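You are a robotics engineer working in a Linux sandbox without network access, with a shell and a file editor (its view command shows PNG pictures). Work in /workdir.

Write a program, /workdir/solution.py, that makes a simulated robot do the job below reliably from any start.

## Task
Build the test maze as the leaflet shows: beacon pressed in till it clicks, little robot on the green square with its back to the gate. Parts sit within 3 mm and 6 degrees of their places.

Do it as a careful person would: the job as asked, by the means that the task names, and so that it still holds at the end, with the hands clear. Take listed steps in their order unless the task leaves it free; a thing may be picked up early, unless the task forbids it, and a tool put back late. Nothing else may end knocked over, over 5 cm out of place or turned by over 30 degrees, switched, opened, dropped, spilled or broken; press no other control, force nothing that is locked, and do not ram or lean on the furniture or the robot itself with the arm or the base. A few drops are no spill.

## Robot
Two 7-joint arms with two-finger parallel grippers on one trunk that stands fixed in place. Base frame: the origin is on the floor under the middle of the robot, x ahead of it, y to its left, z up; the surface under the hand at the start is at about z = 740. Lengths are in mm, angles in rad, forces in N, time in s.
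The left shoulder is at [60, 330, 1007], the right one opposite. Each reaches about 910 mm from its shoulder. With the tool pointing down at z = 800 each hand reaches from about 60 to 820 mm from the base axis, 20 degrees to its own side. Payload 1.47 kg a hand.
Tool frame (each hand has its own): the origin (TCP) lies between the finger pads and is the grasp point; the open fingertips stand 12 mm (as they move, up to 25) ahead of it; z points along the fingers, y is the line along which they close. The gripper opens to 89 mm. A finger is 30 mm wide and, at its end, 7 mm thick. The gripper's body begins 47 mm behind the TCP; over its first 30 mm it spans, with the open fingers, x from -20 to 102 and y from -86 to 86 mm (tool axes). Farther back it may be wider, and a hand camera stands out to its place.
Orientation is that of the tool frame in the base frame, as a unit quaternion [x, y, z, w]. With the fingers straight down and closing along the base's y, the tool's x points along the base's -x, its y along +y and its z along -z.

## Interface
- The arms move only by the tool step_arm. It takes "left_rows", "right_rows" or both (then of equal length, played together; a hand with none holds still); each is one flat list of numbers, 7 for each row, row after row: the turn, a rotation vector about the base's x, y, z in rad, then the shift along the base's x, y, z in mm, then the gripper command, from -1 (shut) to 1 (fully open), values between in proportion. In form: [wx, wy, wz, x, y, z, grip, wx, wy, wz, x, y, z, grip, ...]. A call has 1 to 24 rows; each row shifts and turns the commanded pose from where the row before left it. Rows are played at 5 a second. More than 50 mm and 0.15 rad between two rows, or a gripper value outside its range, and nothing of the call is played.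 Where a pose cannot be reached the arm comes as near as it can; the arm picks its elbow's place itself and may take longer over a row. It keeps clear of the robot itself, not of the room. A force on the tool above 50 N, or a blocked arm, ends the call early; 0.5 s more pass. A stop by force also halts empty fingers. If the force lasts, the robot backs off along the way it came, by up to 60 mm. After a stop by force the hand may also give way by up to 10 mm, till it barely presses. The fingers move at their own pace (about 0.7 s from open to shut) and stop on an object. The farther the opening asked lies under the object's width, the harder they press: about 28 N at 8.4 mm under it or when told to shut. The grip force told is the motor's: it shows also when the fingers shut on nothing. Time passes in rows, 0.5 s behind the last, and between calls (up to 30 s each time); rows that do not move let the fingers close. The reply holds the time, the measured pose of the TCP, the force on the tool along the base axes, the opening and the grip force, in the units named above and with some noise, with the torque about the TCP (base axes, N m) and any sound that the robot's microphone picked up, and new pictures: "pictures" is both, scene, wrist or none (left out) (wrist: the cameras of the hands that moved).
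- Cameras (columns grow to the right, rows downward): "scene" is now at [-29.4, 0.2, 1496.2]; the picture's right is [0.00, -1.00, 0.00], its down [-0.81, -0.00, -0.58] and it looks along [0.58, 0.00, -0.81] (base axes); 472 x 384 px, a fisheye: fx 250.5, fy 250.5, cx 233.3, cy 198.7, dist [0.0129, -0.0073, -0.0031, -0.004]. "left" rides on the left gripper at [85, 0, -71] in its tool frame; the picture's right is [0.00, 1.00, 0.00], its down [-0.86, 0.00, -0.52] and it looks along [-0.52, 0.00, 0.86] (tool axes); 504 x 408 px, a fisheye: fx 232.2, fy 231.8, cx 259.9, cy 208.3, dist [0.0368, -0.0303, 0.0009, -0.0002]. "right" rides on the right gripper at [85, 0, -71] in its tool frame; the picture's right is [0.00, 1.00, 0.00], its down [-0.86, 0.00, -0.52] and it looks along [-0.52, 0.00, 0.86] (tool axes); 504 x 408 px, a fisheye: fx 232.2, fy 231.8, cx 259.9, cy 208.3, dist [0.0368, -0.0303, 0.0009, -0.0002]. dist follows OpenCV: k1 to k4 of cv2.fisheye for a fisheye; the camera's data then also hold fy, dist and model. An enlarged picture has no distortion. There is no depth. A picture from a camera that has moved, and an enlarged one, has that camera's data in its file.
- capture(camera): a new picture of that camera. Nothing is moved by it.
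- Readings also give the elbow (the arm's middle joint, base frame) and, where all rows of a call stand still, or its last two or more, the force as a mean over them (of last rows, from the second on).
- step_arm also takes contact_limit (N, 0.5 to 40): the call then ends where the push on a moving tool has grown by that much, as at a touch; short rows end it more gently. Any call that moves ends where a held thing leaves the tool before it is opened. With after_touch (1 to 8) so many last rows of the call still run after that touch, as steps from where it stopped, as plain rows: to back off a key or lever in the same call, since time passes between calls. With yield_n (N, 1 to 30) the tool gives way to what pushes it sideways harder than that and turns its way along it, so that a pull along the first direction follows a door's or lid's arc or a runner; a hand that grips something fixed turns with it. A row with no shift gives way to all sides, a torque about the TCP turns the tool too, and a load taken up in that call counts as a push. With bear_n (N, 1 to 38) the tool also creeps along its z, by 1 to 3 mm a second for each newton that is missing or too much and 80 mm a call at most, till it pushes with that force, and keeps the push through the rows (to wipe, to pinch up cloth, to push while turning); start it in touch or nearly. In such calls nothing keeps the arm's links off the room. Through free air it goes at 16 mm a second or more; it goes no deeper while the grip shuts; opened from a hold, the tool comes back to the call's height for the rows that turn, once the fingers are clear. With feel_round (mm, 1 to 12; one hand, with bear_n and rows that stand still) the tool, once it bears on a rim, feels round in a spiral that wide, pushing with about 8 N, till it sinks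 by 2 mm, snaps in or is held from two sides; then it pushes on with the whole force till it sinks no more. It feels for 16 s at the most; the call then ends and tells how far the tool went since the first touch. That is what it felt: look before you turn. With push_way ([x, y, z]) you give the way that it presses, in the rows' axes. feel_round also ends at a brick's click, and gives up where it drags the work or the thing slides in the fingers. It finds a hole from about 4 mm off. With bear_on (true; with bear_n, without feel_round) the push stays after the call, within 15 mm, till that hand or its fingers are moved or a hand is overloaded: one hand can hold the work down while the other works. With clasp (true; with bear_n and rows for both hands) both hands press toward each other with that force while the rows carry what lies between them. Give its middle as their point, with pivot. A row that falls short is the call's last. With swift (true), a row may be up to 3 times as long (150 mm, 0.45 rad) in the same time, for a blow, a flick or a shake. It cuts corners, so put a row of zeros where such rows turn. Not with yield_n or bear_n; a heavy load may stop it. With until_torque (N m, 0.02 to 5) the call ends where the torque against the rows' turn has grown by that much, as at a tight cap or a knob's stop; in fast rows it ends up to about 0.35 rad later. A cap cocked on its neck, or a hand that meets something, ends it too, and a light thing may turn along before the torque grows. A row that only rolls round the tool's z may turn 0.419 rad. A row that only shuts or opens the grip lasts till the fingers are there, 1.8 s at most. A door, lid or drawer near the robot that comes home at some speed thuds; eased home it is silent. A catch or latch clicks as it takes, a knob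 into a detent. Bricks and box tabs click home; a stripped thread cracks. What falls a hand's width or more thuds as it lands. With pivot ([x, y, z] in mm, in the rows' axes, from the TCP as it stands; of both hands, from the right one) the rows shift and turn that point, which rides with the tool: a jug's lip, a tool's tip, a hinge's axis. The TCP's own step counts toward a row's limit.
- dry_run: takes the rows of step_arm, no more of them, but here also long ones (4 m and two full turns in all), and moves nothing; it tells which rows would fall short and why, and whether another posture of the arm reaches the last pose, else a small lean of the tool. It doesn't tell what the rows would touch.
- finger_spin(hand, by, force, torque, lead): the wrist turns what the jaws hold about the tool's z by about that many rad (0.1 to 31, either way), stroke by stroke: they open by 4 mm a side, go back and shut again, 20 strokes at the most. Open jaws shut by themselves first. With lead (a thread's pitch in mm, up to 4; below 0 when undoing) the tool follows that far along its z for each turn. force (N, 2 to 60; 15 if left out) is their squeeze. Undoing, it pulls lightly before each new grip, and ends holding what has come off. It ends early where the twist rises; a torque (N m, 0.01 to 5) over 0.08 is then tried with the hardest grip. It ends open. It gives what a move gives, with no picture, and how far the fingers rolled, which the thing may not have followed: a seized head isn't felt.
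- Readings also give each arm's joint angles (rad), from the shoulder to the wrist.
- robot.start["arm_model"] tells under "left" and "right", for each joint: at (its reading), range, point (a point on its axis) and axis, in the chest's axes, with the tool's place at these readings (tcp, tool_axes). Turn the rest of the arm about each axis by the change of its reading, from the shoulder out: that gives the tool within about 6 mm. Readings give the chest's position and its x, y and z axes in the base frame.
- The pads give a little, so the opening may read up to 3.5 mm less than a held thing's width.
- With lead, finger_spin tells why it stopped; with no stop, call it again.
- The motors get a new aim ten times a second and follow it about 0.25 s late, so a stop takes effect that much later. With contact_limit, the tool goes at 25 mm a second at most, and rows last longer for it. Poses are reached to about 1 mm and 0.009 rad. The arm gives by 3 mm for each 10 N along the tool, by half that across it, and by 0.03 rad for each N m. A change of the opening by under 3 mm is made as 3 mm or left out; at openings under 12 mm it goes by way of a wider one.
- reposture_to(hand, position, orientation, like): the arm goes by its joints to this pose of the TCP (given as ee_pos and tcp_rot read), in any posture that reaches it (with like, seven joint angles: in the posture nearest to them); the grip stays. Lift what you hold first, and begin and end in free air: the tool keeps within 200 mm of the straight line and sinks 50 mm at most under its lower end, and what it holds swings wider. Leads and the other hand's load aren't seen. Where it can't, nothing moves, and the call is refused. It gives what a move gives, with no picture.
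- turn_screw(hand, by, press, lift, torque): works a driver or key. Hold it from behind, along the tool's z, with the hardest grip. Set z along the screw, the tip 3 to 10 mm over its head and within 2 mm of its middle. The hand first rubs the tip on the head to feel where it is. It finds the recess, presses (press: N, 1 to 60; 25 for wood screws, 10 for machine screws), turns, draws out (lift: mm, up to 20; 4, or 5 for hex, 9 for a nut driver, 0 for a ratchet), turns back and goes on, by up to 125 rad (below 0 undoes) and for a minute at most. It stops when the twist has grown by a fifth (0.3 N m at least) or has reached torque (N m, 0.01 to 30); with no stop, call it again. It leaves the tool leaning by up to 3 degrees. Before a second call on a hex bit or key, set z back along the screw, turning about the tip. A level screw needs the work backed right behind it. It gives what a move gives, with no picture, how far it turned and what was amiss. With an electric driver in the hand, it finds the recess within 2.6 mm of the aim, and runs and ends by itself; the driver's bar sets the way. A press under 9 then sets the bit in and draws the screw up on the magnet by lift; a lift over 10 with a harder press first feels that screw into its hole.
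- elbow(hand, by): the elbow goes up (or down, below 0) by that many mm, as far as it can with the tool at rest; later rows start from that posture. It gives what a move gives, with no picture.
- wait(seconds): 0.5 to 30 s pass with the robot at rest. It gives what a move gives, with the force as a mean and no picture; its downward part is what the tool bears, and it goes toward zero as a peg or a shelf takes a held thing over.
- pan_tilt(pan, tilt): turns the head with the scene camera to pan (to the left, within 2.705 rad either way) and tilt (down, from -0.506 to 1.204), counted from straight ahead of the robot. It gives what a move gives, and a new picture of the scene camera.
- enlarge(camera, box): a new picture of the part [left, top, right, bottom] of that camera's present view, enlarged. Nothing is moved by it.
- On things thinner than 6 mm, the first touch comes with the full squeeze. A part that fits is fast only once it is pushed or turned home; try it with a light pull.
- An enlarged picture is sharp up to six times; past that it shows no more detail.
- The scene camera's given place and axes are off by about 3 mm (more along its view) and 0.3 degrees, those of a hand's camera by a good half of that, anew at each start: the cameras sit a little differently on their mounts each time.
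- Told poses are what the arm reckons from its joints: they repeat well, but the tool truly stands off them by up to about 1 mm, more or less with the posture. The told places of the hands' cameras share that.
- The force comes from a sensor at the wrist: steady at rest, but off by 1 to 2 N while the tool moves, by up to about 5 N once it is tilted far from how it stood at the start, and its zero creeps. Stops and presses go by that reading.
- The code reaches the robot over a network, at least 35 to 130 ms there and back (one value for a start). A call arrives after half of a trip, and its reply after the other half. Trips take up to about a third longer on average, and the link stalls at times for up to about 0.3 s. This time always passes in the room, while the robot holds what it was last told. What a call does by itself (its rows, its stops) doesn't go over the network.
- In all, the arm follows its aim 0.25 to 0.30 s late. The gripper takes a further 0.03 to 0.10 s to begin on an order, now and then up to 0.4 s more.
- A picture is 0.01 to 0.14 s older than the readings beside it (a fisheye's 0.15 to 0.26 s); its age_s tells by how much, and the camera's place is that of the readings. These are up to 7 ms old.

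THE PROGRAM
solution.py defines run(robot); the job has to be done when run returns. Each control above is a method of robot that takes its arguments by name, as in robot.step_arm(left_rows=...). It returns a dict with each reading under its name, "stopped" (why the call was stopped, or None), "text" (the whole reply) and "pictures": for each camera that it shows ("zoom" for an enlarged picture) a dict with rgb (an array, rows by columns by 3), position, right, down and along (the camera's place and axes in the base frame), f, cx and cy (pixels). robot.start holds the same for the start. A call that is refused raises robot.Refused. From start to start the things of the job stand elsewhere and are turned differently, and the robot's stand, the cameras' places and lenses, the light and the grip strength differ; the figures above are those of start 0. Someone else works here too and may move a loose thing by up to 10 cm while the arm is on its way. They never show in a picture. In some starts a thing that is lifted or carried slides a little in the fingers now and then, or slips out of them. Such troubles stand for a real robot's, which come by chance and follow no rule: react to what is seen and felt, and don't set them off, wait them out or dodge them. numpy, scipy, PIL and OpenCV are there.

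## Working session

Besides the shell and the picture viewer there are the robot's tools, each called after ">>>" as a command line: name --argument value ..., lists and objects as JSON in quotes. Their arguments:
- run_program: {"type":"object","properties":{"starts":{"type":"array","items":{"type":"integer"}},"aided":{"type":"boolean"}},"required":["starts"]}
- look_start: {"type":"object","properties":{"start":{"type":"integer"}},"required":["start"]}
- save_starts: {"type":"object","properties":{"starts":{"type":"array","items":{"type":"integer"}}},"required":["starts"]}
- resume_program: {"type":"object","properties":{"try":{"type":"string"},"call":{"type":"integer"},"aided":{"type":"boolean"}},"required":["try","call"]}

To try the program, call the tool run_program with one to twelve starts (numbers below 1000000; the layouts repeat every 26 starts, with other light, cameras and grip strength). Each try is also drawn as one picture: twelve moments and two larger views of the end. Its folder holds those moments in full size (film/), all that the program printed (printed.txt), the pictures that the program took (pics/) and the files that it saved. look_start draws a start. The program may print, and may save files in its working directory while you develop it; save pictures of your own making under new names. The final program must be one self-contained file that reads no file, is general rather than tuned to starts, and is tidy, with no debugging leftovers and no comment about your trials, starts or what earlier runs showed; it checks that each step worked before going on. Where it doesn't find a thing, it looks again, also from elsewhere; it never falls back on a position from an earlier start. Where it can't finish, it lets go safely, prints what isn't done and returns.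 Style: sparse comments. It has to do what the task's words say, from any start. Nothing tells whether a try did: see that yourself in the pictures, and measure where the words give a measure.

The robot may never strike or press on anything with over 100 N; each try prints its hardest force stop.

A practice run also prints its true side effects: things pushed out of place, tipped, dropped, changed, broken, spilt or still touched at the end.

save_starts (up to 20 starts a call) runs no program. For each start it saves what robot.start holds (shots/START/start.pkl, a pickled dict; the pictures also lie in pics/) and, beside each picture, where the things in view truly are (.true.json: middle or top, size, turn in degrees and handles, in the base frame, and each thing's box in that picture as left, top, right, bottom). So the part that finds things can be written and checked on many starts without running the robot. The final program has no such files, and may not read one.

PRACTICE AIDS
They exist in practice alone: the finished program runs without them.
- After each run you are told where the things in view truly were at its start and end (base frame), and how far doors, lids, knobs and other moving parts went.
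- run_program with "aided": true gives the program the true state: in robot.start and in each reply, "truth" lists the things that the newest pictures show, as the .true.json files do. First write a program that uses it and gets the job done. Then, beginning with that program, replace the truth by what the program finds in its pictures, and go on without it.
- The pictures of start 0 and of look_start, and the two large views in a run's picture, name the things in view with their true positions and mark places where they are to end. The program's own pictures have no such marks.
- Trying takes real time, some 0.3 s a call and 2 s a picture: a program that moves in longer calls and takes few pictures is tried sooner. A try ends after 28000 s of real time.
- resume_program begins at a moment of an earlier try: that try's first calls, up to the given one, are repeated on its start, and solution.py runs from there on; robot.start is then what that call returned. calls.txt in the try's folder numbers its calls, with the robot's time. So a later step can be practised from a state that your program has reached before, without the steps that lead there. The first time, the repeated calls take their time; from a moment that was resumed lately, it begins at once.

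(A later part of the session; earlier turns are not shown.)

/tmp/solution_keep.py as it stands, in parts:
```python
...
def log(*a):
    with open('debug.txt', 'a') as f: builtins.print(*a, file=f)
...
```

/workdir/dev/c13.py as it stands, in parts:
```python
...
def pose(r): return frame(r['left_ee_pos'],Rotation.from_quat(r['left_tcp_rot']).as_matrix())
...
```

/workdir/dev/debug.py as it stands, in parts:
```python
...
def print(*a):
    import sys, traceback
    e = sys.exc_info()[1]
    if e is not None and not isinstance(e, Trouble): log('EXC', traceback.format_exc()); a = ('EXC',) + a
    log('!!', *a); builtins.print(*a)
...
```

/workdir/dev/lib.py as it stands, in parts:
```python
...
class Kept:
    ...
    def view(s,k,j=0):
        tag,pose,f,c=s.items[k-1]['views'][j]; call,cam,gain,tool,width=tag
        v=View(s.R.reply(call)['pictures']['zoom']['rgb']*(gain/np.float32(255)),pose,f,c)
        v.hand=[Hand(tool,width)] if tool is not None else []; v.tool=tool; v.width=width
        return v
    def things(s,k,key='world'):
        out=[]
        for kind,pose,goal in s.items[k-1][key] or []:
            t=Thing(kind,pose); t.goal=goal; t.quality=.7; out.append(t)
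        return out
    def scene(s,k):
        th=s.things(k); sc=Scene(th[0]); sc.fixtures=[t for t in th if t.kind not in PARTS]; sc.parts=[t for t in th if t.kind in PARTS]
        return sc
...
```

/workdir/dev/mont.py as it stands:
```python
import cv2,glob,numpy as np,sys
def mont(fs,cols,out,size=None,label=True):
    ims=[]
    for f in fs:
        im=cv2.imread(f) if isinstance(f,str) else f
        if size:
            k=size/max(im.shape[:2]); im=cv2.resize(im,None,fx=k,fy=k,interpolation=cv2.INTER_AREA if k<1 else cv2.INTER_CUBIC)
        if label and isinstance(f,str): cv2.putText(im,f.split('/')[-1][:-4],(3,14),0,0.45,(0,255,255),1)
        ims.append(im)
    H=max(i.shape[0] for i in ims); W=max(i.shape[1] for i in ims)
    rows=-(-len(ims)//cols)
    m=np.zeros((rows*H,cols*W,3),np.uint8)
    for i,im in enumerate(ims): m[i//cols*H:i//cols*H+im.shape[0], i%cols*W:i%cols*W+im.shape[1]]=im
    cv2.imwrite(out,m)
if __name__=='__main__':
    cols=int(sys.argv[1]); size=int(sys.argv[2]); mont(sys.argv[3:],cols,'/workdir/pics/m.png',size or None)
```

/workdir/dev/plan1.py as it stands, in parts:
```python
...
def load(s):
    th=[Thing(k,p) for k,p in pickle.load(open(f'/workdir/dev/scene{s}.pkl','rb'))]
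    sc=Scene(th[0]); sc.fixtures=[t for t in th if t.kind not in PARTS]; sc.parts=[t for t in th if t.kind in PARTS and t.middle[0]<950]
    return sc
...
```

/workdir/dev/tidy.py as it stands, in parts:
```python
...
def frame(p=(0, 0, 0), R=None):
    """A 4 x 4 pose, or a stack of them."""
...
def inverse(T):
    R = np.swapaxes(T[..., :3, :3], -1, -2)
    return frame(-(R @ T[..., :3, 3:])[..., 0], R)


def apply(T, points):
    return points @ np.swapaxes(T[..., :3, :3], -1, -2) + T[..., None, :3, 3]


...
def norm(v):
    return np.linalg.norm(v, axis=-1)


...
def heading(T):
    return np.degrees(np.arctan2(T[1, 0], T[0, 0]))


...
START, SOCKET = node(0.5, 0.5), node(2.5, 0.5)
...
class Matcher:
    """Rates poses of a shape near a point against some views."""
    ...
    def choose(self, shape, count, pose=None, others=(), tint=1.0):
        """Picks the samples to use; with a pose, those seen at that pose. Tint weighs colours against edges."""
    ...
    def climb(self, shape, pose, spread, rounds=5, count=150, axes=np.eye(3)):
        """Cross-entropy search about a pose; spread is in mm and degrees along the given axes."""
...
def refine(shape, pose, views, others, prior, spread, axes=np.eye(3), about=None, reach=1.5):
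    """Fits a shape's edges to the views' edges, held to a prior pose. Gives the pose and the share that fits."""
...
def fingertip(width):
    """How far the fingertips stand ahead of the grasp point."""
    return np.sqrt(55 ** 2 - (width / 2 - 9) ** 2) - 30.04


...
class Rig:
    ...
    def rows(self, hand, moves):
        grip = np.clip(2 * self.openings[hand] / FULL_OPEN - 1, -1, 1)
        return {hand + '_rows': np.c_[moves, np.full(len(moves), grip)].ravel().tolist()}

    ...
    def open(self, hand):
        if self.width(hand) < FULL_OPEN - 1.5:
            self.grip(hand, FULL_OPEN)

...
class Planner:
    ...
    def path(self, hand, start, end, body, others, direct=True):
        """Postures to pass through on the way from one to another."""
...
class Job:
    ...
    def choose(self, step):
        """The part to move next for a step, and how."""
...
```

```bash
cd /workdir; sed -n 421,800p dev/tidy.py
```

```text
def blur(image, sigma):
    return cv2.GaussianBlur(image, (0, 0), sigma)


def grown(mask, pixels):
    return cv2.dilate(mask, cv2.getStructuringElement(cv2.MORPH_ELLIPSE, (2 * pixels + 1,) * 2))


def sample(image, uv):
    uv = uv.astype(np.float32)
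    return cv2.remap(image, uv[..., 0], uv[..., 1], cv2.INTER_LINEAR, borderMode=cv2.BORDER_REPLICATE)


def colour_maps(image):
    """How well each pixel fits each colour, in a picture balanced so that the table is neutral."""
    hue, saturation, value = cv2.split(cv2.cvtColor(image + np.float32(0.01), cv2.COLOR_RGB2HSV))
    hue = np.where(hue > 300, hue - 360, hue)

    def band(a, b, c, d):
        return np.minimum(ramp(hue, a, b), ramp(hue, d, c))

    maps = [band(-20, 5, 70, 95) * ramp(saturation, 0.05, 0.14) * ramp(saturation, 0.52, 0.42),
            band(-30, -18, 13, 19) * ramp(saturation, 0.33, 0.48),
            band(72, 88, 150, 175) * ramp(saturation, 0.12, 0.22) * ramp(saturation * value, 0.02, 0.04),
            band(36, 41, 58, 68) * ramp(saturation, 0.4, 0.58),
            band(11, 16, 28, 34) * ramp(saturation, 0.72, 0.84),
            band(185, 200, 240, 260) * ramp(saturation, 0.13, 0.25),
            band(18, 24, 40, 46) * ramp(saturation, 0.38, 0.48) * ramp(saturation, 0.92, 0.8)]
    lit = [ramp(value, 0.022, 0.035) if colour == BLUE else ramp(value, 0.05, 0.09) for colour in range(DARK)]
    return np.dstack([m * share for m, share in zip(maps, lit)] + [ramp(value, 0.3, 0.2)]).astype(np.float32)


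class View:
    """A pinhole picture. `known` marks, colour by colour, what things already found account for."""

    def __init__(self, image, pose, focal, centre, valid=None, known=None):
        self.image, self.pose, self.focal, self.centre = image, pose, focal, np.array(centre, float)
        self.size = np.array(image.shape[1::-1])
        self.valid = np.ones(image.shape[:2], np.float32) if valid is None else valid
        self.known = np.zeros(image.shape[:2] + (PLAIN + 1,), np.uint8) if known is None else known
        self.hand, self.floor = [], None

    @property
    def eye(self):
        return self.pose[:3, 3]

    @property
    def matrix(self):
        K = np.array([[self.focal, 0, self.centre[0]], [0, self.focal, self.centre[1]], [0, 0, 1]])
        return K @ inverse(self.pose)[:3]

    def project(self, points):
        p = points @ self.matrix[:, :3].T + self.matrix[:, 3]
        return p[..., :2] / np.maximum(p[..., 2:], 1)

    def rays(self, uv):
        xy = (np.asarray(uv, float) - self.centre) / self.focal
        return np.concatenate([xy, np.ones_like(xy[..., :1])], -1) @ self.pose[:3, :3].T

    def on_level(self, uv, z):
        rays = self.rays(uv)
        return self.eye + rays * (z - self.eye[2]) / np.minimum(rays[..., 2:], -0.05)

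    def grain(self, point):
        """Millimetres to the pixel at a point."""
        return max((point - self.eye) @ self.pose[:3, 2], 1) / self.focal

    def shows(self, points, margin=0):
        uv = self.project(points)
        inside = ((uv >= margin) & (uv <= self.size - 1 - margin)).all(-1)
        u, v = np.moveaxis(np.clip(uv, 0, self.size - 1).astype(int), -1, 0)
        return inside & (self.valid[v, u] > 0.5)

    def patch(self, point, radius, grain):
        """The surroundings of a point at about that many millimetres to the pixel."""
        own = self.grain(point)
        stretch = norm(point - self.eye) / (own * self.focal)
        middle, reach = self.project(point), 1.15 * radius * stretch / own + 3
        low = np.clip(middle - reach, 0, self.size).astype(int)
        high = np.clip(middle + reach, 0, self.size).astype(int)
        scale = min(1.0, own / grain)
        if ((high - low) * scale).min() < 6:
            return None

        def cut(image):
            image = np.ascontiguousarray(image[low[1]:high[1], low[0]:high[0]])
            layers = [cv2.resize(c, None, fx=scale, fy=scale, interpolation=cv2.INTER_AREA) for c in cv2.split(image)]
            return cv2.merge(layers)

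        patch = View(cut(self.image), self.pose, self.focal * scale, (self.centre - low + 0.5) * scale - 0.5,
                     cut(self.valid), cut(self.known))
        patch.hand, patch.floor = self.hand, self.floor
        return patch

    def ahead(self, corners):
        """The part of a polygon that lies in front of the camera."""
        depths = (corners - self.eye) @ self.pose[:3, 2] - 15
        if depths.min() > 0:
            return corners
        kept = []
        for a, b, s, t in zip(corners, np.roll(corners, -1, 0), depths, np.roll(depths, -1)):
            kept += [a] * int(s > 0) + ([a + (b - a) * s / (s - t)] if s * t < 0 else [])
        return np.array(kept)

    def mark(self, things, margin=1.5):
        """Notes which colours these things put where."""
        for thing in things:
            layers = {}
            for solid in thing.shape.solids:
                for corners, normal, colour in solid.faces:
                    corners = self.ahead(apply(thing.pose, corners))
                    if len(corners) and (self.eye - corners[0]) @ thing.pose[:3, :3] @ normal > 0:
                        colour = PLAIN if thing.kind == 'leaflet' else colour
                        layers.setdefault(colour, []).append(np.clip(self.project(corners), -3e4, 3e4))
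            pixels = int(np.clip(round(margin / self.grain(thing.middle)), 1, 12))
            for colour, outlines in layers.items():
                points = np.vstack(outlines)
                low = np.clip(points.min(0) - pixels - 1, 0, self.size).astype(int)
                high = np.clip(points.max(0) + pixels + 2, 0, self.size).astype(int)
                if (high > low).all():
                    layer = np.zeros((high - low)[::-1], np.uint8)
                    for corners in outlines:
                        cv2.fillConvexPoly(layer, np.round((corners - low) * 8).astype(np.int32), 255, shift=3)
                    self.known[low[1]:high[1], low[0]:high[0], colour] |= grown(layer, pixels)
        known = self.known[::4, ::4]
        ground = (known[..., DARK] > 0) & (known.sum(2) == 255) & (self.valid[::4, ::4] > 0.5)
        if ground.sum() > 50:
            self.floor = np.percentile(self.image[::4, ::4][ground].mean(1), 80)

    def evidence(self):
        """Per colour: +1 where it shows unexplained, 0 where a known thing may hide it, else -1.

        Two more layers hold the strength and the doubled direction of unexplained edges."""
        image = blur(self.image, 0.7)
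        colours, known = colour_maps(image), self.known.astype(np.float32) / 255
        unsure = 0.0
        if self.floor:
            unsure = known[..., DARK] * colours[..., GREY] * ramp(image.mean(2) / self.floor, 1.7, 1.3)
            colours[..., GREY] -= unsure
        explained = np.maximum((colours * known[..., :PLAIN])[..., :WOOD].max(2), known[..., PLAIN])
        explained = np.maximum(explained, known[..., GREY] * (1 - colours[..., RED:WOOD].max(2)))
        fresh = colours[..., :DARK] * (1 - known[..., :DARK]) * (1 - known[..., PLAIN:])
        faces = fresh - (1 - colours[..., :DARK]) * (1 - explained[..., None])
        faces[..., GREY] = np.minimum(faces[..., GREY] + 0.7 * unsure, fresh[..., GREY])
        root = np.sqrt(image)
        gx, gy = cv2.Sobel(root, -1, 1, 0) / 8, cv2.Sobel(root, -1, 0, 1) / 8
        xx, yy, xy = (gx * gx).mean(2), (gy * gy).mean(2), (gx * gy).mean(2)
        # A part can lie on a square of its own colour, so edges there always count.
        squares = known[..., GREEN:ORANGE].max(2) * (1 - known[..., PLAIN])
        gain = np.maximum(1 - explained, squares) / (np.maximum(xx + yy, 0.5 * grown(xx + yy, 1)) + 0.012 ** 2)
        edges = np.dstack([(xx - yy) * gain, 2 * xy * gain])
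        return np.dstack([faces, edges]) * self.valid[..., None]


def mosaic(tiles, level, xs, ys, grain):
    """Pictures from one place, joined into one that looks straight down."""
    eye = tiles[0].eye
    pose = frame(eye, np.array([-Y, -X, -Z]).T)
    size = int((ys[1] - ys[0]) / grain), int((xs[1] - xs[0]) / grain)
    whole = View(np.zeros(size[::-1] + (3,), np.float32), pose, (eye[2] - level) / grain,
                 ((ys[1] - eye[1]) / grain, (xs[1] - eye[0]) / grain))
    total = np.zeros(size[::-1], np.float32)
    for tile in tiles:
        warp = whole.matrix[:, :3] @ np.linalg.inv(tile.matrix[:, :3])
        u, v = (np.minimum(np.arange(n), np.arange(n)[::-1]).astype(np.float32) for n in tile.size)
        weight = cv2.warpPerspective(np.outer(v, u) * (tile.focal / 1000) ** 3, warp, size).astype(np.float32)
        whole.image += cv2.warpPerspective(tile.image, warp, size) * weight[..., None]
        total += weight
    whole.image /= total[..., None] + 1e-9
    whole.valid = cv2.erode((total > 0).astype(np.float32), np.ones((9, 9)))
    whole.hand = tiles[0].hand
    return whole


# ---------------------------------------------------------------- fitting shapes to pictures

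def blocked(points, eye, planes, slack):
    """Which points convex solids, grown by slack, hide from the eye."""
    if not len(planes) or not len(points):
        return np.zeros(len(points), bool)
    normals = planes[..., :3].reshape(-1, 3).T.astype(np.float32)
    start = (points.astype(np.float32) @ normals).reshape(len(points), *planes.shape[:2]) + planes[..., 3] - slack
    end = planes[..., :3] @ eye + planes[..., 3] - slack
    with np.errstate(divide='ignore', invalid='ignore'):
        t = start / (start - end)
    enter = np.where(start > 0, np.where(end < 0, t, 2), 0).max(2)
    leave = np.where((start <= 0) & (end > 0), t, 1).min(2)
    return (enter < leave).any(1)


def box_planes(boxes, halves):
    normals = np.concatenate([boxes[:, :3, :3], -boxes[:, :3, :3]], 2).transpose(0, 2, 1)
    offsets = -(normals @ boxes[:, :3, 3:])[..., 0] - np.tile(halves, 2)
    return np.concatenate([normals, offsets[..., None]], 2)


def in_sight(shape, pose, points, view, others):
    """Which of a shape's points are seen, past itself, the hand and other things."""
    world = apply(pose, points)
    seen = view.shows(world, 3)
    boxes, halves = boxes_in(list(others) + view.hand)
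    middle = apply(pose, shape.middle[None])[0]
    line = view.eye - middle
    along = np.clip((boxes[:, :3, 3] - middle) @ line / (line @ line), 0, 1)
    near = norm(middle + along[:, None] * line - boxes[:, :3, 3]) < shape.radius + norm(halves)
    towards = world[seen] + 2.0 * unit(view.eye - world[seen])
    seen[seen] = ~blocked(towards, view.eye, box_planes(boxes[near], halves[near]), 0.3)
    seen[seen] = ~blocked(points[seen], apply(inverse(pose), view.eye[None])[0], shape.planes, -0.02)
    return seen


def outline(edges, eyes):
    """Which edge samples show as lines from each eye: creases and silhouettes."""
    left, right = (eyes @ edges[:, k:k + 3].T > (edges[:, :3] * edges[:, k:k + 3]).sum(1) for k in (6, 9))
    sharp = (edges[:, 6:9] * edges[:, 9:12]).sum(1) < 0.75
    return (left ^ right) | (left & right & sharp)


def thinned(rows, weights, count):
    """About `count` of the rows, drawn evenly by weight, and the weight each stands for."""
    if len(rows) <= count:
        return rows, weights
    marks = (np.arange(count) + 0.5) / count * weights.sum()
    order = np.argsort((np.arange(len(rows)) * 0.618034) % 1)
    return rows[order[np.searchsorted(np.cumsum(weights[order]), marks)]], np.full(count, weights.sum() / count)


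class Matcher:
    """Rates poses of a shape near a point against some views."""
    COLOUR_WEIGHT = np.array([0.6, 3, 1.5, 1.5, 2.5, 1.5, 1])
    EDGE_WEIGHT = 3.0

    def __init__(self, views, point, radius, grain):
        patches = [view.patch(point, radius, grain) for view in views]
        self.layers = [(p, np.pad(p.evidence(), ((1, 1), (1, 1), (0, 0)))) for p in patches if p is not None]
        self.samples, self.local = [], False

    def choose(self, shape, count, pose=None, others=(), tint=1.0):
        """Picks the samples to use; with a pose, those seen at that pose. Tint weighs colours against edges."""
        self.samples, self.local = [], pose is not None
        for view, _ in self.layers:
            spots, edges = shape.spots, shape.edges
            if pose is not None:
                eye = apply(inverse(pose), view.eye[None])
                spots = spots[((eye - spots[:, :3]) * spots[:, 3:6]).sum(1) > 0]
                edges = edges[outline(edges, eye)[0]]
                spots = spots[in_sight(shape, pose, spots[:, :3], view, others)]
                edges = edges[in_sight(shape, pose, edges[:, :3], view, others)]
            spots, areas = thinned(spots, abs(spots[:, 6]) * self.COLOUR_WEIGHT[spots[:, 7].astype(int)], count)
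            self.samples.append((spots, tint * areas * np.sign(spots[:, 6])) + thinned(edges, edges[:, 12], count))
        return self

    def rate(self, poses):
        """The score of each pose, and the most that it could have scored."""
        score, most = np.zeros(len(poses)), np.full(len(poses), 1e-9)
        for (view, maps), (spots, areas, edges, lengths) in zip(self.layers, self.samples):
            M = (view.matrix @ poses).astype(np.float32)
            eyes = apply(inverse(poses), view.eye[None])[:, 0]

            def locate(points):
                p = M[..., :3] @ points.T.astype(np.float32) + M[..., 3:]
                u, v = p[:, 0] / p[:, 2], p[:, 1] / p[:, 2]
                column = np.clip(u + 1.5, 0, maps.shape[1] - 1).astype(np.intp)
                row = np.clip(v + 1.5, 0, maps.shape[0] - 1).astype(np.intp)
                return u, v, (row * maps.shape[1] + column) * maps.shape[2]

            facing = eyes @ spots[:, 3:6].T - (spots[:, :3] * spots[:, 3:6]).sum(1)
            weights = np.maximum(facing / norm(eyes)[:, None], 0) * areas
            score += (maps.take(locate(spots[:, :3])[2] + spots[:, 7].astype(np.intp)) * weights).sum(1)
            most += abs(weights).sum(1)
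            u, v, index = locate(edges[:, :3])
            d = M[..., :3] @ edges[:, 3:6].T.astype(np.float32)
            du, dv = d[:, 0] - u * d[:, 2], d[:, 1] - v * d[:, 2]
            square = du * du + dv * dv + 1e-6
            response = maps.take(index + DARK) * (dv * dv - du * du) - maps.take(index + DARK + 1) * 2 * du * dv
            weights = outline(edges, eyes) * lengths * np.minimum(np.sqrt(square) / view.focal, 1) * self.EDGE_WEIGHT
            score += (response / square * weights).sum(1)
            most += weights.sum(1)
        return score, most

    def best(self, poses):
        return poses[self.ranking(poses)]

    def ranking(self, poses):
        score, most = np.hstack([self.rate(poses[i:i + 2000]) for i in range(0, len(poses) + 1, 2000)])
        return np.argsort(-score / most if self.local else -score)

    def climb(self, shape, pose, spread, rounds=5, count=150, axes=np.eye(3)):
        """Cross-entropy search about a pose; spread is in mm and degrees along the given axes."""
        about = apply(pose, shape.middle[None])[0]
        mean, deviation = np.zeros(6), np.array(spread, float) * np.repeat([1, np.pi / 180], 3)
        basis = np.kron(np.eye(2), axes).T
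        for _ in range(rounds):
            steps = mean + RNG.standard_normal((count, 6)) * deviation
            steps[0] = mean
            best = steps[self.ranking(nudged(pose, steps @ basis, about))[:count // 12]]
            mean, deviation = best.mean(0), 0.7 * best.std(0) + 0.25 * deviation
        return nudged(pose, mean @ basis, about)


def edge_offsets(view, points, tangents, reach):
    """How far from each point, across its edge, the picture has one; and how much to trust that."""
    uv = view.project(points)
    along = unit(view.project(points + 0.1 * tangents) - uv)
    across = along[:, ::-1] * (1, -1)
    steps = np.arange(-reach - 1.5, reach + 1.6, 0.5)
    lines = uv[:, None] + steps[:, None] * across[:, None]
    profile = sum(sample(view.smooth, lines + k * along[:, None]) for k in (-1.5, 0, 1.5)) / 3
    slope = norm(profile[:, 2:] - profile[:, :-2]) / np.sqrt(3)
    before, peak, after = slope[:, :-2], slope[:, 1:-1], slope[:, 2:]
    offsets = steps[2:-2] + 0.25 * (before - after) / np.minimum(before - 2 * peak + after, -1e-9)
    strength = peak ** 2 / (peak ** 2 + 0.012 ** 2) * (peak >= before) * (peak > after)
    choice = (strength * np.exp(-0.5 * np.minimum((offsets / (0.6 * reach)) ** 2, 50))).argmax(1)
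    rows = np.arange(len(uv))
    return uv, across, np.clip(offsets[rows, choice], -reach, reach), strength[rows, choice]


def refine(shape, pose, views, others, prior, spread, axes=np.eye(3), about=None, reach=1.5):
    """Fits a shape's edges to the views' edges, held to a prior pose. Gives the pose and the share that fits."""
    if about is None:
        about = apply(prior, shape.middle[None])[0]
    stiffness = np.kron(np.eye(2), axes).T / (np.array(spread) * np.repeat([1, np.pi / 180], 3))[:, None]
    sets = []
    for view in views:
        edges = shape.edges[outline(shape.edges, apply(inverse(pose), view.eye[None]))[0]]
        edges = edges[in_sight(shape, pose, edges[:, :3], view, others)]
        if len(edges) >= 6:
            if not hasattr(view, 'smooth'):
                view.smooth = blur(view.image, 0.8)
            sets.append((view, edges))
    share = 0.0
    for search in (reach, reach, 0.7 * reach, 0.5 * reach, 0.4, 0.3, 0.3) if sets else ():
        rows, values, fits = [], [], []
        for view, edges in sets:
            points, tangents = apply(pose, edges[:, :3]), edges[:, 3:6] @ pose[:3, :3].T
            grain = view.grain(points.mean(0))
            pixels = max(search / grain, 1.5)
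            uv, across, offset, strength = edge_offsets(view, points, tangents, round(2 * pixels) / 2)
            slope = np.stack([((view.project(points + 0.01 * e) - uv) * across).sum(1) * 100 for e in np.eye(3)], 1)
            weight = np.sqrt(strength / (1 + (2.5 * offset / pixels) ** 2)) / max(1.0, 0.25 / grain)
            rows.append(np.hstack([slope, np.cross(points - about, slope)]) * weight[:, None])
            values.append(offset * weight)
            fits.append((abs(offset) < max(0.8, 0.3 / grain)) * (strength > 0.4))
        change = pose @ inverse(prior)
        error = np.r_[apply(change, about[None])[0] - about, rotvec(change[:3, :3])]
        A, b = np.vstack(rows + [stiffness]), np.concatenate(values + [-stiffness @ error])
        pose = nudged(pose, np.linalg.solve(A.T @ A, A.T @ b), about)
        share = np.concatenate(fits).mean()
    return pose, share


def sight_axes(sight, side):
    """Two axes across a line of sight, the second near `side`, and one along it."""
    across = unit(np.cross(side, sight))
    return np.array([across, np.cross(unit(sight), across), unit(sight)]).T


def fit_held(part, view, axes, others):
    """The pose of a held part, which may have slid between the pads, and the share of its edges that show."""
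    shape, prior = part.shape, part.pose
    fits = [refine(shape, prior, [view], others, prior, (1, 1, 0.15, 0.3, 0.4, 0.3),
                   sight_axes(part.middle - view.eye, axes[:, 1]), reach=1.0)]
    matcher = Matcher([view], part.middle, shape.radius + 20, 0.7).choose(shape, 200, prior, others, tint=0)
    slides = RNG.standard_normal((6000, 6)) * (4, 0, 4, 0, 0.14, 0) * RNG.uniform(0.3, 1.5, (6000, 1))
    for pose in distinct(matcher.best(nudged(prior, slides @ np.kron(np.eye(2), axes).T, part.middle))[:300], 5, 3):
        pose = matcher.climb(shape, pose, (1, 0, 1, 0, 2, 0), 3, 100, axes)
        pose, share = refine(shape, pose, [view], others, pose, (1.5, 0.5, 1.5, 0.5, 2, 0.5), axes, reach=1.0)
        pose = nearest_twin('beacon', pose, prior) if part.kind == 'beacon' else pose
        fits.append((pose, share - 0.08 - 0.004 * apart(pose, prior)))
    return max(fits, key=lambda fit: fit[1])


# ---------------------------------------------------------------- the arm and the hand

UPPER, FORE, WRIST = np.array([52.5, 0, 293]), np.array([-77.5, 0, 342.5]), np.array([-76, 0, 246.8])
FULL_OPEN = 89.0


def spin(axis, angles):
    c, s = np.cos(angles), np.sin(angles)
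```

```bash
cd /workdir; export OMP_NUM_THREADS=1; cat > dev/robotstat.py <<'EOF'
exec(open('/workdir/dev/lib.py').read())
def planar(K,k,V):
    sc=K.scene(k)
    r=[p for p in sc.parts if p.kind=='robot']
    if not r or norm(apply(inverse(sc.board.pose),r[0].pose[None,:3,3])[0]-START)>8: return None
    r=r[0]; others=sc.things(r)+[t for t in K.things(k,'extra') if t.kind=='gate']; place=sc.board.pose@frame(START)
    m=Matcher(V,r.middle,80,0.5); pose=m.choose(r.shape,250,place,others).climb(r.shape,place,(1.5,1.5,0,0,0,1))
    p,share=refine(r.shape,pose,V,others,pose,(2,2,0.05,0.05,0.05,2),reach=1.0)
    rel=inverse(place)@p
    return '(%4.1f %4.1f %4.1f° %.2f)'%(rel[0,3],rel[1,3],heading(rel),share)
for d in sorted(glob.glob('/workdir/runs/'+sys.argv[1]+'*')):
    if not os.path.exists(d+'/kept.pkl'): continue
    K=Kept(d); out=[]; info=''
    for k,it in enumerate(K.items,1):
        kinds=[e[0] for e in it['extra']]
        if it['name']=='placed' and kinds[0] in('robot','gate'):
            out.append(kinds[0][0]+str(planar(K,k,[K.view(k)])))
        if it['name']=='aim' and 'gate' in kinds:
            v=K.view(k); g=K.things(k,'extra')[-1]; G=inverse(g.pose)@v.tool; s=np.sign(g.pose[1,0])
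            tip=apply(G,(fingertip(10)*Z)[None])[0]
            info='gate tip y %.0f z %.0f tilt %.0f'%(s*tip[0],tip[2],np.degrees(np.arctan2(-s*G[0,2],-G[2,2])))
        if it['name']=='aim' and 'robot' in kinds:
            v=K.view(k); g=K.things(k,'extra')[-1]; G=inverse(g.pose)@v.tool
            rinfo='w%.0f tilt %.0f'%(v.width,np.degrees(np.arccos(-G[2,2])))
        if it['name']=='review' and k>len(K.items)-2:
            out.append('rev'+str(planar(K,k,[K.view(k,j) for j in range(4)])))
    print(os.path.basename(d),' '.join(out),'|',rinfo,'|',info,flush=True)
EOF
(python3 dev/robotstat.py '03[5-7]' > /tmp/a.txt 2>&1 &  python3 dev/robotstat.py '03[89]' > /tmp/b.txt 2>&1;  python3 dev/robotstat.py '041' >> /tmp/b.txt 2>&1; wait); cat /tmp/a.txt /tmp/b.txt
```

```text
037_start104 r( 1.3 -1.0  0.1° 0.65) g( 1.5 -1.4 -0.0° 0.56) rev( 1.5 -1.1  0.0° 0.75) | w30 tilt 0 | gate tip y -0 z 22 tilt 0
037_start105 r( 1.2  0.0 -0.2° 0.40) r( 1.1  0.2 -0.2° 0.42) g( 2.1  0.1 -0.7° 0.61) rev( 2.1  0.5 -0.1° 0.66) | w24 tilt 10 | gate tip y 8 z 17 tilt 15
037_start106 r( 0.6 -0.1  0.9° 0.60) g( 7.4  5.3 -0.6° 0.05) r( 5.1  1.8 -0.8° 0.05) r( 0.9 -0.1 -0.1° 0.38) rev( 0.9  0.3  0.5° 0.64) r( 0.8  0.0 -0.3° 0.53) | w24 tilt 11 | gate tip y -0 z 18 tilt -0
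037_start108 r( 0.8  0.2 -0.4° 0.73) g( 2.2  0.3  0.1° 0.54) rev( 2.1  0.6 -0.5° 0.73) | w30 tilt 0 | gate tip y 0 z 18 tilt 15
037_start109 r( 1.2 -0.2  0.4° 0.66) g( 1.4 -0.6  0.2° 0.57) rev( 1.3 -0.0  0.8° 0.62) rev( 1.3 -0.1  0.6° 0.67) | w30 tilt 1 | gate tip y -0 z 17 tilt -4
037_start110 r( 1.4 -0.1  0.3° 0.48) g( 2.4  0.1  0.2° 0.54) rev( 2.3  0.3  0.7° 0.67) rev( 2.3  0.4  0.6° 0.68) | w24 tilt 5 | gate tip y 0 z 18 tilt 0
037_start113 r( 0.7  0.3 -0.5° 0.53) g( 1.9  0.2 -0.1° 0.58) rev( 1.8  0.4 -1.2° 0.69) | w24 tilt 10 | gate tip y 4 z 17 tilt 10
037_start114  | w24 tilt 10 | 
037_start116 r( 0.8  1.1 -0.2° 0.67) g( 0.9  1.3  0.3° 0.59) rev( 0.7  1.9  0.9° 0.64) rev( 0.5  1.6  0.4° 0.62) | w30 tilt 15 | gate tip y 0 z 18 tilt -15
038_start130 r( 1.1 -1.0  0.2° 0.70) g( 1.3 -1.3  0.0° 0.60) rev( 1.1 -0.8  0.8° 0.65) | w30 tilt 1 | gate tip y -12 z 34 tilt -13
038_start131 r( 1.2 -0.0 -0.1° 0.38) r( 1.2  0.1 -0.2° 0.47) g( 1.5  0.0 -0.1° 0.54) rev( 1.4  0.5  0.6° 0.66) rev( 1.4  0.5  0.5° 0.65) | w24 tilt 10 | gate tip y 0 z 18 tilt -15
038_start132 r( 0.7  0.0 -0.0° 0.67) g( 2.5 -0.4 -0.0° 0.55) rev( 2.2  0.2  0.4° 0.65) rev( 2.2  0.2  0.4° 0.65) | w30 tilt 2 | gate tip y -0 z 18 tilt 0
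038_start133 r( 0.8  0.1 -0.2° 0.67) g( 1.9  0.6  0.2° 0.55) rev( 2.1  0.5 -0.8° 0.63) rev( 1.7  0.4  0.0° 0.57) | w30 tilt 5 | gate tip y -4 z 21 tilt 15
038_start134 r( 0.7  0.9 -0.3° 0.71) g( 0.8  1.1  0.1° 0.52) rev( 0.7  1.4  0.1° 0.77) | w30 tilt 1 | gate tip y 4 z 22 tilt -15
038_start135 r( 0.8 -0.7  0.3° 0.70) g( 1.0 -1.3  0.2° 0.52) rev( 1.0 -0.7  0.6° 0.63) | w30 tilt 1 | gate tip y 0 z 16 tilt 2
038_start136 r( 1.1  0.5  0.2° 0.49) g( 2.3  0.7  0.5° 0.57) rev( 2.4  0.7  0.3° 0.72) rev( 2.3  1.0  0.7° 0.66) | w24 tilt 5 | gate tip y -4 z 18 tilt 0
038_start137 r( 1.2  0.4 -0.4° 0.61) g( 1.4  0.5 -0.1° 0.52) rev( 1.2  1.0  0.5° 0.64) | w30 tilt 16 | gate tip y -0 z 17 tilt -15
038_start138 r( 0.9  1.3 -0.3° 0.51) g( 0.9  1.4 -1.1° 0.52) rev( 1.0  1.4 -0.2° 0.53) | w30 tilt 10 | gate tip y -0 z 18 tilt -15
038_start139 r( 0.4  0.0 -0.3° 0.50) g( 1.6  0.2  0.4° 0.54) rev( 1.4  0.3 -0.3° 0.72) rev( 1.5  0.7  0.5° 0.60) | w24 tilt 11 | gate tip y 0 z 18 tilt -15
038_start140 r( 0.7 -0.5  0.5° 0.59) g( 1.5 -0.6  0.0° 0.57) rev( 1.5 -0.3  1.0° 0.59) | w30 tilt 0 | gate tip y 0 z 20 tilt -10
038_start141 r( 1.0  0.2  0.1° 0.49) | w24 tilt 15 | 
039_start141 r( 1.2  0.3  0.2° 0.47) | w24 tilt 5 | 
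039_start142 r( 0.8  1.4  0.0° 0.68) g( 0.8  1.5 -0.1° 0.59) rev( 0.7  2.1  0.6° 0.65) rev( 0.8  1.9  0.3° 0.66) | w30 tilt 15 | gate tip y -0 z 18 tilt -15
039_start157 r( 1.3  0.0 -0.1° 0.42) g( 1.3  0.1 -0.0° 0.60) rev( 1.4  0.4  0.5° 0.66) | w24 tilt 10 | gate tip y -4 z 19 tilt 20
039_start163 r( 1.4  0.2 -0.2° 0.70) g( 1.5  0.2  0.1° 0.57) rev( 1.3  0.6  0.2° 0.71) | w30 tilt 15 | gate tip y -0 z 18 tilt 0
039_start165 r( 1.4  0.6  0.4° 0.51) g( 1.3  0.4  0.5° 0.52) rev( 1.2  0.7 -0.6° 0.65) | w24 tilt 11 | gate tip y 4 z 16 tilt 10
039_start167 r( 1.6  0.2 -0.2° 0.43) g( 1.7  0.3 -0.2° 0.48) rev( 1.7  0.6  0.5° 0.61) | w24 tilt 5 | gate tip y 0 z 19 tilt -5
041_start141 r( 1.0 -0.2 -0.4° 0.44) g( 1.1 -0.1 -0.4° 0.56) rev( 1.1  0.2  0.6° 0.63) rev( 0.9 -0.3 -0.6° 0.57) | w24 tilt 11 | gate tip y -4 z 16 tilt -10
041_start160 r( 0.8  0.9 -0.0° 0.69) g( 2.5  1.1 -0.3° 0.64) rev( 2.3  1.2 -1.2° 0.71) rev( 2.4  1.3 -0.6° 0.52) | w30 tilt 1 | gate tip y -8 z 26 tilt 50
041_start186 r( 0.6 -0.1 -0.7° 0.60) g( 0.9  0.2 -0.1° 0.63) rev( 0.9  0.4 -0.3° 0.54) | w30 tilt 0 | gate tip y -11 z 26 tilt 50
041_start191 r( 1.2 -0.1 -0.5° 0.68) g( 1.6  0.6 -0.5° 0.51) g( 1.2  0.2 -0.4° 0.52) g( 1.2  0.4 -0.2° 0.56) g( 1.4  0.5 -0.3° 0.54) rev( 1.2  0.9  0.4° 0.64) rev( 1.0  0.9 -0.9° 0.47) | w30 tilt 7 | gate tip y 8 z 28 tilt 8
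041_start193 r( 0.8 -0.1 -0.1° 0.49) g( 0.9  0.1 -0.3° 0.57) rev( 0.9  0.2  0.1° 0.67) rev( 0.7 -0.0 -0.6° 0.55) | w24 tilt 5 | gate tip y -3 z 19 tilt 0
041_start217 r( 0.9  0.2 -0.9° 0.73) g( 1.0  0.5 -0.6° 0.67) rev( 1.0  0.6 -1.3° 0.71) rev( 0.7  0.9 -1.0° 0.44) | w30 tilt 5 | gate tip y -4 z 19 tilt 20
```

```bash
cd /workdir; for r in 037_start105 037_start108 037_start110 037_start113 038_start132 038_start133 038_start136 038_start139 041_start160 X 037_start104 037_start109 037_start116 038_start131 038_start134 038_start135 038_start137 039_start157 039_start163 039_start167 041_start193; do echo -n "$r: "; [ -d runs/$r ] && tac runs/$r/debug.txt | awk '/placed gate/{f=1} /MOVE gate/{if(f&&n>0)exit} f&&/release|seat| dip/{printf "%s |",$0; n++}' | cut -c1-260; echo; done | grep -v '^$'; python3 - <<'EOF'
import pickle,numpy as np
np.set_printoptions(precision=2,suppress=True,linewidth=200)
for run in ('038_start132','039_start163'):
    L=pickle.load(open(f'runs/{run}/log.pkl','rb')); K=pickle.load(open(f'runs/{run}/kept.pkl','rb'))
    c=[it['call'] for it in K if it['name']=='placed' and it['extra'][0][0]=='gate'][0]
    print(run)
    for i in range(c-11,c+1):
        n,kw,r=L[i]
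        if n=='step_arm':
            h='left' if 'left_rows' in kw else 'right'; rows=np.array(kw[h+'_rows']).reshape(-1,7)
            print(i,h,len(rows),rows[:,3:6].sum(0),'%.1f'%((rows[-1,6]+1)*44.5),r[h+'_ee_pos'],r[h+'_wrist_force'],r[h+'_width'],r['stopped'])
        else: print(i,n)
EOF
```

```text
037_start105:   release 1.3 12.9 | seat 8 [ 0.32  0.19 -0.15] [-1.   0.4  1.2] True | dip 0 -1 [ 0.25 -0.08 -4.45] 0.17364502817182811 [-0.8  0.3  0. ] |
037_start108:   release 1.3 12.8 | seat 8 [-0.21  0.26  0.36] [-0.1 -0.6  1.2] True | dip 0 -1 [-0.63  0.3  -4.63] 0.6026975237088922 [-0.1 -1.5  0.2] |
037_start110:   release 1.3 12.9 | seat 8 [0.15 0.32 0.43] [-0.8  0.1 -0.7] True | dip 0 -1 [ 0.35  0.43 -5.17] 0.1045032288456129 [-0.5 -1.  -1.2] |
037_start113:   release 1.3 12.9 | seat 8 [0.42 0.14 0.04] [-0.4 -0.8  0.9] True | dip 0 -1 [ 0.02 -0.34 -4.76] 0.08594636190882869 [-0.3  0.4  0.7] |
038_start132:   release 1.3 12.8 | seat 8 [0.44 0.33 0.18] [-0.5 -0.3  0.8] | dip 0 -1 [ 0.31 -0.01 -5.02] 0.2809804493467771 [-0.1  0.5  0.4] |
038_start133:   release 1.3 12.7 | seat 8 [-0.49  0.03 -0.1 ] [-0.4 -1.3  0.8] | dip 1.5 -1 [ 0.18  0.11 -4.9 ] 0.12525587827092818 [-0.3 -2.7  0.8] | dip 0 -1 [-0.79  0.91 -4.11] 12.075557435646632 [-0.5  0.8  0.1] |
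038_start136:   release 1.3 12.9 | seat 8 [0.45 0.18 0.03] [-0.9  0.   1.4] | dip 0 -1 [ 0.21 -0.22 -5.3 ] 0.16517241539147895 [0.  1.4 0.7] |
038_start139:   release 1.3 12.9 | seat 8 [0.55 0.45 0.02] [ 0.1 -0.2  0.6] | dip 0 -1 [ 0.39  0.61 -4.68] 0.29523015459463803 [ 0.6 -0.9  0.2] |
041_start160:   release 1.3 12.9 | seat 8 [0.4  0.43 0.04] [-1.2  0.6  0.2] | dip 0 -1 [-0.29  0.39 -5.16] 0.17653058411278663 [-0.7  0.  -0.7] |
X: 
037_start104:   release 1.3 12.9 | seat 8 [ 0.09  0.49 -0.09] [-0.1  0.3  0.7] True | dip 0 -1 [-0.03 -0.   -4.79] 0.1482284230576356 [ 0.1  0.2 -0.1] |
037_start109:   release 1.3 12.7 | seat 8 [0.15 0.49 0.06] [ 0.4 -0.2  1.2] True | dip 0 -1 [ 0.29  0.06 -4.55] 0.3269451815052475 [0.7 1.3 0.3] |
037_start116:   release 1.3 12.8 | seat 8 [0.16 0.25 0.02] [-0.4  0.1  0.1] True | dip 0 -1 [ 0.05 -0.31 -4.77] 0.5894826403975255 [ 0.1  1.5 -0.3] |
038_start131:   release 1.3 12.8 | seat 8 [-0.13 -0.22 -0.77] [ 0.1 -0.6  0.2] | dip 0 -1 [-0.11 -0.38 -5.14] 0.11140403032730536 [ 0.2 -1.5  0.1] |
038_start134:   release 1.3 12.9 | seat 8 [ 0.15  0.43 -0.16] [0.4 0.1 0.2] | dip 0 -1 [ 0.51 -0.6  -4.86] 0.47303623289530333 [ 0.7  1.2 -0.5] |
038_start135:   release 1.3 12.7 | seat 8 [0.08 0.61 0.32] [-0.4 -0.1 -0.2] | dip 0 -1 [-0.41  0.26 -5.08] 0.4956015719920342 [-0.6  1.3 -0.9] |
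038_start137:   release 1.3 12.8 | seat 8 [ 0.33  0.22 -0.26] [0.3 0.5 0.9] | dip 0 -1 [ 0.12 -0.25 -5.34] 0.7033994773608248 [0.2 1.4 0.8] |
039_start157:   release 1.3 12.7 | seat 8 [0.43 0.08 0.18] [ 0.4 -0.7  0.7] | dip 0 -1 [ 0.31 -0.29 -5.2 ] 0.2723777936022747 [ 0.5 -0.4  0.2] |
039_start163:   release 1.3 12.8 | seat 8 [0.35 0.08 0.09] [ 0.2 -0.1  1.4] | dip 0 -1 [-0.08 -0.28 -4.81] 0.07557114921146792 [0.4 0.  0.3] |
039_start167:   release 1.3 13.0 | seat 8 [ 0.22  0.24 -0.08] [-0.6  0.5  0.3] | dip 0 -1 [ 0.2   0.36 -5.08] 0.08265526894397021 [-0.4 -0.8 -0.4] |
041_start193:   release 1.3 12.9 | seat 13 [-0.03 -0.33  2.55] [-1.  -2.3  1.5] | seat 8 [-0.15 -0.57  3.75] [-0.5 -4.1  1.2] | dip 0 -1 [-0.06  0.11 -4.68] 0.311690973130789 [-0.8 -1.   0.4] |
038_start132
566 enlarge
567 right 2 [ 0.3 -0.1  0.1] 0.0 [490.1, 125.7, 837.9] [-0.3, -0.3, 0.2] 9.9 None
568 right 19 [  0.   0. -10.] 0.0 [490.3, 125.3, 828.2] [-0.1, 0.5, 0.4] 9.9 None
569 enlarge
570 right 20 [  0.   0. -38.] 0.0 [490.4, 125.7, 797.4] [-0.5, -0.3, 0.8] 9.9 stopped in row 19 (right hand): the force on the tool changed by as much as was asked; the commanded pose now lies on the row's line, as far along as the tool got
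571 right 4 [-3.  0.  0.] 0.0 [489.5, 125.1, 797.5] [3.7, 1.6, -0.9] 9.9 None
572 right 3 [0. 0. 0.] 12.6 [489.5, 125.2, 797.5] [-0.6, -0.3, 0.4] 12.8 None
573 right 3 [2.2 0.  0. ] 12.6 [489.0, 125.6, 796.5] [-0.1, -0.3, 0.5] 12.8 None
574 right 11 [ 0.   0.  72.4] 12.6 [489.3, 125.0, 869.0] [-0.1, -0.1, 0.3] 12.8 None
575 right 3 [0. 0. 0.] 89.0 [489.3, 125.0, 868.9] [-0.3, -0.3, 0.3] 88.7 None
576 enlarge
577 enlarge
039_start163
570 enlarge
571 right 2 [ 0.1  0.  -0.2] 0.0 [489.9, 175.9, 839.2] [0.4, -0.1, 0.3] 10.0 None
572 right 20 [  0.   0. -10.] 0.0 [489.8, 175.9, 828.9] [0.4, 0.0, 0.3] 10.0 None
573 enlarge
574 right 21 [  0.    0.  -38.2] 0.0 [490.2, 176.3, 797.8] [0.2, -0.1, 1.4] 10.0 stopped in row 20 (right hand): the force on the tool changed by as much as was asked; the commanded pose now lies on the row's line, as far along as the tool got
575 right 3 [-3.  0.  0.] 0.0 [489.7, 175.7, 798.1] [4.8, 1.4, -0.3] 10.0 None
576 right 3 [0. 0. 0.] 12.6 [489.7, 175.7, 798.0] [0.5, -0.2, 0.7] 12.8 None
577 right 3 [2.2 0.  0. ] 12.6 [488.4, 175.9, 797.9] [0.6, -0.1, 0.4] 12.8 None
578 right 10 [-0.7  0.  71.6] 12.6 [488.2, 176.2, 868.9] [0.5, -0.3, 0.4] 12.8 None
579 right 3 [0. 0. 0.] 89.0 [488.0, 176.2, 869.2] [0.5, -0.1, 0.4] 88.8 None
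580 enlarge
581 enlarge
```

```bash
cd /workdir; export OMP_NUM_THREADS=1; python3 - <<'EOF'
import pickle
L=pickle.load(open('runs/038_start132/log.pkl','rb'))
print(L[569][1], L[572][2]['text'][-900:], L[571][2]['clock'],L[572][2]['clock'])
EOF
cat > solution.py <<'EOF'
import numpy as np, cv2
def run(robot):
    def play(w, n=3, d=(0,0,0)):
        r = robot.step_arm(right_rows=[0,0,0,*d,w/44.5-1]*n)
        return r
    def where():
        p = robot.enlarge(camera='right', box=[120,120,400,330])['pictures']['zoom']
        im = p['rgb'].astype(float)
        blue = ((im[...,2] > 1.5*im[...,0]) & (im[...,2] > 1.15*im[...,1]) & (im[...,2] > 30))
        red = ((im[...,0] > 1.7*im[...,1]) & (im[...,0] > 70))
        b, r = np.argwhere(blue).mean(0), np.argwhere(red).mean(0)
        return ((b - r) * 110 / p['f']).round(2)
    print(where())
    for w in (13.6, 13.6, 13.6, 13.6, 13.2, 13.2, 13.2, 13.2, 12.6, 12.6, 12.6, 12.6, 12.6, 12.6):
        t = play(0, 1)['clock']
        r = play(w, 1)
        dt = r['clock'] - t
        r2 = play(w, 1)
        play(0)
        print(w, r['right_width'], r2['right_width'], round(dt, 2), r['right_ee_pos'], where())
EOF
```

```text
{'camera': 'right', 'box': [147, 138, 373, 366]} clock: 970.3
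left_ee_pos: [230.2, 480.0, 1119.9]
left_tcp_rot: [0.708, -0.706, -0.001, -0.001]
left_wrist_force: [0.1, 0.0, 0.1]
left_mean force: [0.17, 0.11, 0.23]
left_ft_torque: [0.0, 0.0, -0.01]
left_width: 88.7
left_grasp_force: 0.1
left_joint angles: [-0.026, -0.915, -0.346, 2.244, -0.279, 1.773, -1.869]
left_elbow: [-142.1, 341.8, 1224.9]
right_ee_pos: [489.5, 125.2, 797.5]
right_tcp_rot: [0.707, 0.707, 0.005, 0.002]
right_wrist_force: [-0.6, -0.3, 0.4]
right_mean force: [-0.22, -0.27, 0.46]
right_ft_torque: [0.03, -0.08, 0.0]
right_width: 12.8
right_grasp_force: 0.0
right_joint angles: [0.543, 0.745, 0.354, 1.52, -0.304, 0.922, -0.578]
right_elbow: [252.0, -193.2, 1189.1]
right joints allow a turn about the tool's z of: [4.189, -2.793]
chest position: [-0.0, 0.2, 1007.1]
chest axes: [[1.0, 0.0, 0.0], [0.0, 1.0, 0.0], [0.0, 0.0, 1.0]]
head pan, tilt: [0.002, 0.798] 968.6 970.3
```

>>> resume_program --try "038_start132" --call 570

```text
start 132: the program ran to its end; ended at 1032 s after 71 calls; force stops 0; side effects: maze gate is still touched; picture: runs/043_start132/film.png
truly, at the start (base frame, mm): maze post middle [547.0, 422.0, 763.0], turned 140.0 degrees; maze post middle [655.0, 450.0, 763.0], turned -129.0 degrees; maze post middle [589.0, 395.0, 763.0], turned 64.0 degrees; maze post middle [396.0, 38.0, 763.0], turned -135.0 degrees; maze post middle [608.0, 214.0, 763.0], turned -92.0 degrees; maze post middle [502.0, 425.0, 763.0], turned 134.0 degrees; maze wall middle [439.0, -296.0, 745.0], turned -62.0 degrees; maze wall middle [536.0, -439.0, 758.0], turned -132.0 degrees; maze wall middle [868.0, -225.0, 758.0], turned 136.0 degrees; maze wall middle [368.0, -129.0, 758.0], turned 113.0 degrees; maze wall middle [488.0,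 -227.0, 758.0], turned 1.0 degrees; maze wall middle [632.0, -384.0, 758.0], turned 170.0 degrees; green gate middle [711.0, -221.0, 758.0], turned -8.0 degrees; little robot middle [338.0, 115.0, 766.0], turned 171.0 degrees; beacon middle [762.0, 351.0, 752.0], turned 24.0 degrees; post holder middle [600.0, 300.0, 748.0], turned -90.0 degrees
truly, at the end (base frame, mm): maze post middle [574.0, 0.0, 768.0], turned 90.0 degrees; maze post middle [574.0, 84.0, 768.0], turned 180.0 degrees; maze post middle [658.0, 0.0, 768.0], turned 0.0 degrees; maze post middle [658.0, -84.0, 768.0], turned 180.0 degrees; maze post middle [574.0, -84.0, 768.0], turned 0.0 degrees; maze post middle [658.0, 84.0, 768.0], turned 90.0 degrees; maze wall middle [575.0, -42.0, 773.0], turned -90.0 degrees; maze wall middle [658.0, -126.0, 773.0], turned -90.0 degrees; maze wall middle [617.0, 0.0, 773.0], turned -180.0 degrees; maze wall middle [659.0, 126.0, 773.0], turned 90.0 degrees; maze wall middle [659.0, 42.0, 773.0], turned 90.0 degrees; maze wall middle [532.0, 85.0, 773.0], turned -180.0 degrees; green gate middle [490.0, 126.0, 773.0], turned 90.0 degrees; little robot middle [535.0, 126.0, 781.0], turned -90.0 degrees; beacon middle [700.0, 126.0, 781.0], turned -153.0 degrees; post holder middle [600.0, 300.0, 748.0], turned -90.0 degrees
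[13.13  2.97]
13.6 13.9 13.9 1.1 [490.6, 125.6, 797.3] [14.28  5.87]
13.6 13.9 13.9 1.5 [490.6, 125.6, 797.3] [14.47  5.47]
13.6 13.9 13.9 1.1 [490.6, 125.6, 797.2] [14.33  4.86]
13.6 13.9 13.9 1.1 [490.6, 125.6, 797.2] [14.19  4.63]
13.2 12.8 12.8 1.1 [490.6, 125.6, 797.2] [14.39  5.  ]
13.2 12.8 12.8 1.5 [490.6, 125.6, 797.2] [14.28  5.02]
13.2 12.8 12.8 1.1 [490.6, 125.6, 797.1] [14.17  4.79]
13.2 12.8 12.8 1.1 [490.6, 125.6, 797.1] [14.47  5.33]
12.6 12.8 12.8 1.4 [490.6, 125.6, 797.1] [14.76  5.48]
12.6 12.8 12.8 1.4 [490.6, 125.6, 797.0] [14.64  5.71]
12.6 12.8 12.8 1.4 [490.6, 125.6, 797.0] [14.5   5.79]
12.6 12.8 12.8 1.4 [490.6, 125.6, 797.0] [14.59  4.86]
12.6 12.8 12.8 1.4 [490.6, 125.6, 796.9] [14.2   4.29]
12.6 12.8 12.8 1.4 [490.6, 125.6, 796.9] [14.68  5.45]
```

```bash
cd /workdir; export OMP_NUM_THREADS=1; ls runs/043_start132/pics | tail -32 | grep png | tr '\n' ' '; python3 - <<'EOF'
import cv2,glob,numpy as np
F=sorted(glob.glob('runs/043_start132/pics/*_zoom.png'))[-15:]
ims=[cv2.resize(cv2.imread(F[i]),None,fx=0.8,fy=0.8) for i in (0,1,8,14)]
ims=[np.clip((im/255)**0.6*255,0,255).astype(np.uint8) for im in ims]
cv2.imwrite('pics/m.png',np.vstack([np.hstack(ims[:2]),np.hstack(ims[2:])]))
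EOF
```

```text
624_zoom.png 629_zoom.png 634_zoom.png 639_zoom.png 644_zoom.png 649_zoom.png 654_zoom.png 659_zoom.png 665_zoom.png 670_zoom.png 675_zoom.png 680_zoom.png 685_zoom.png 690_zoom.png 695_zoom.png 
```

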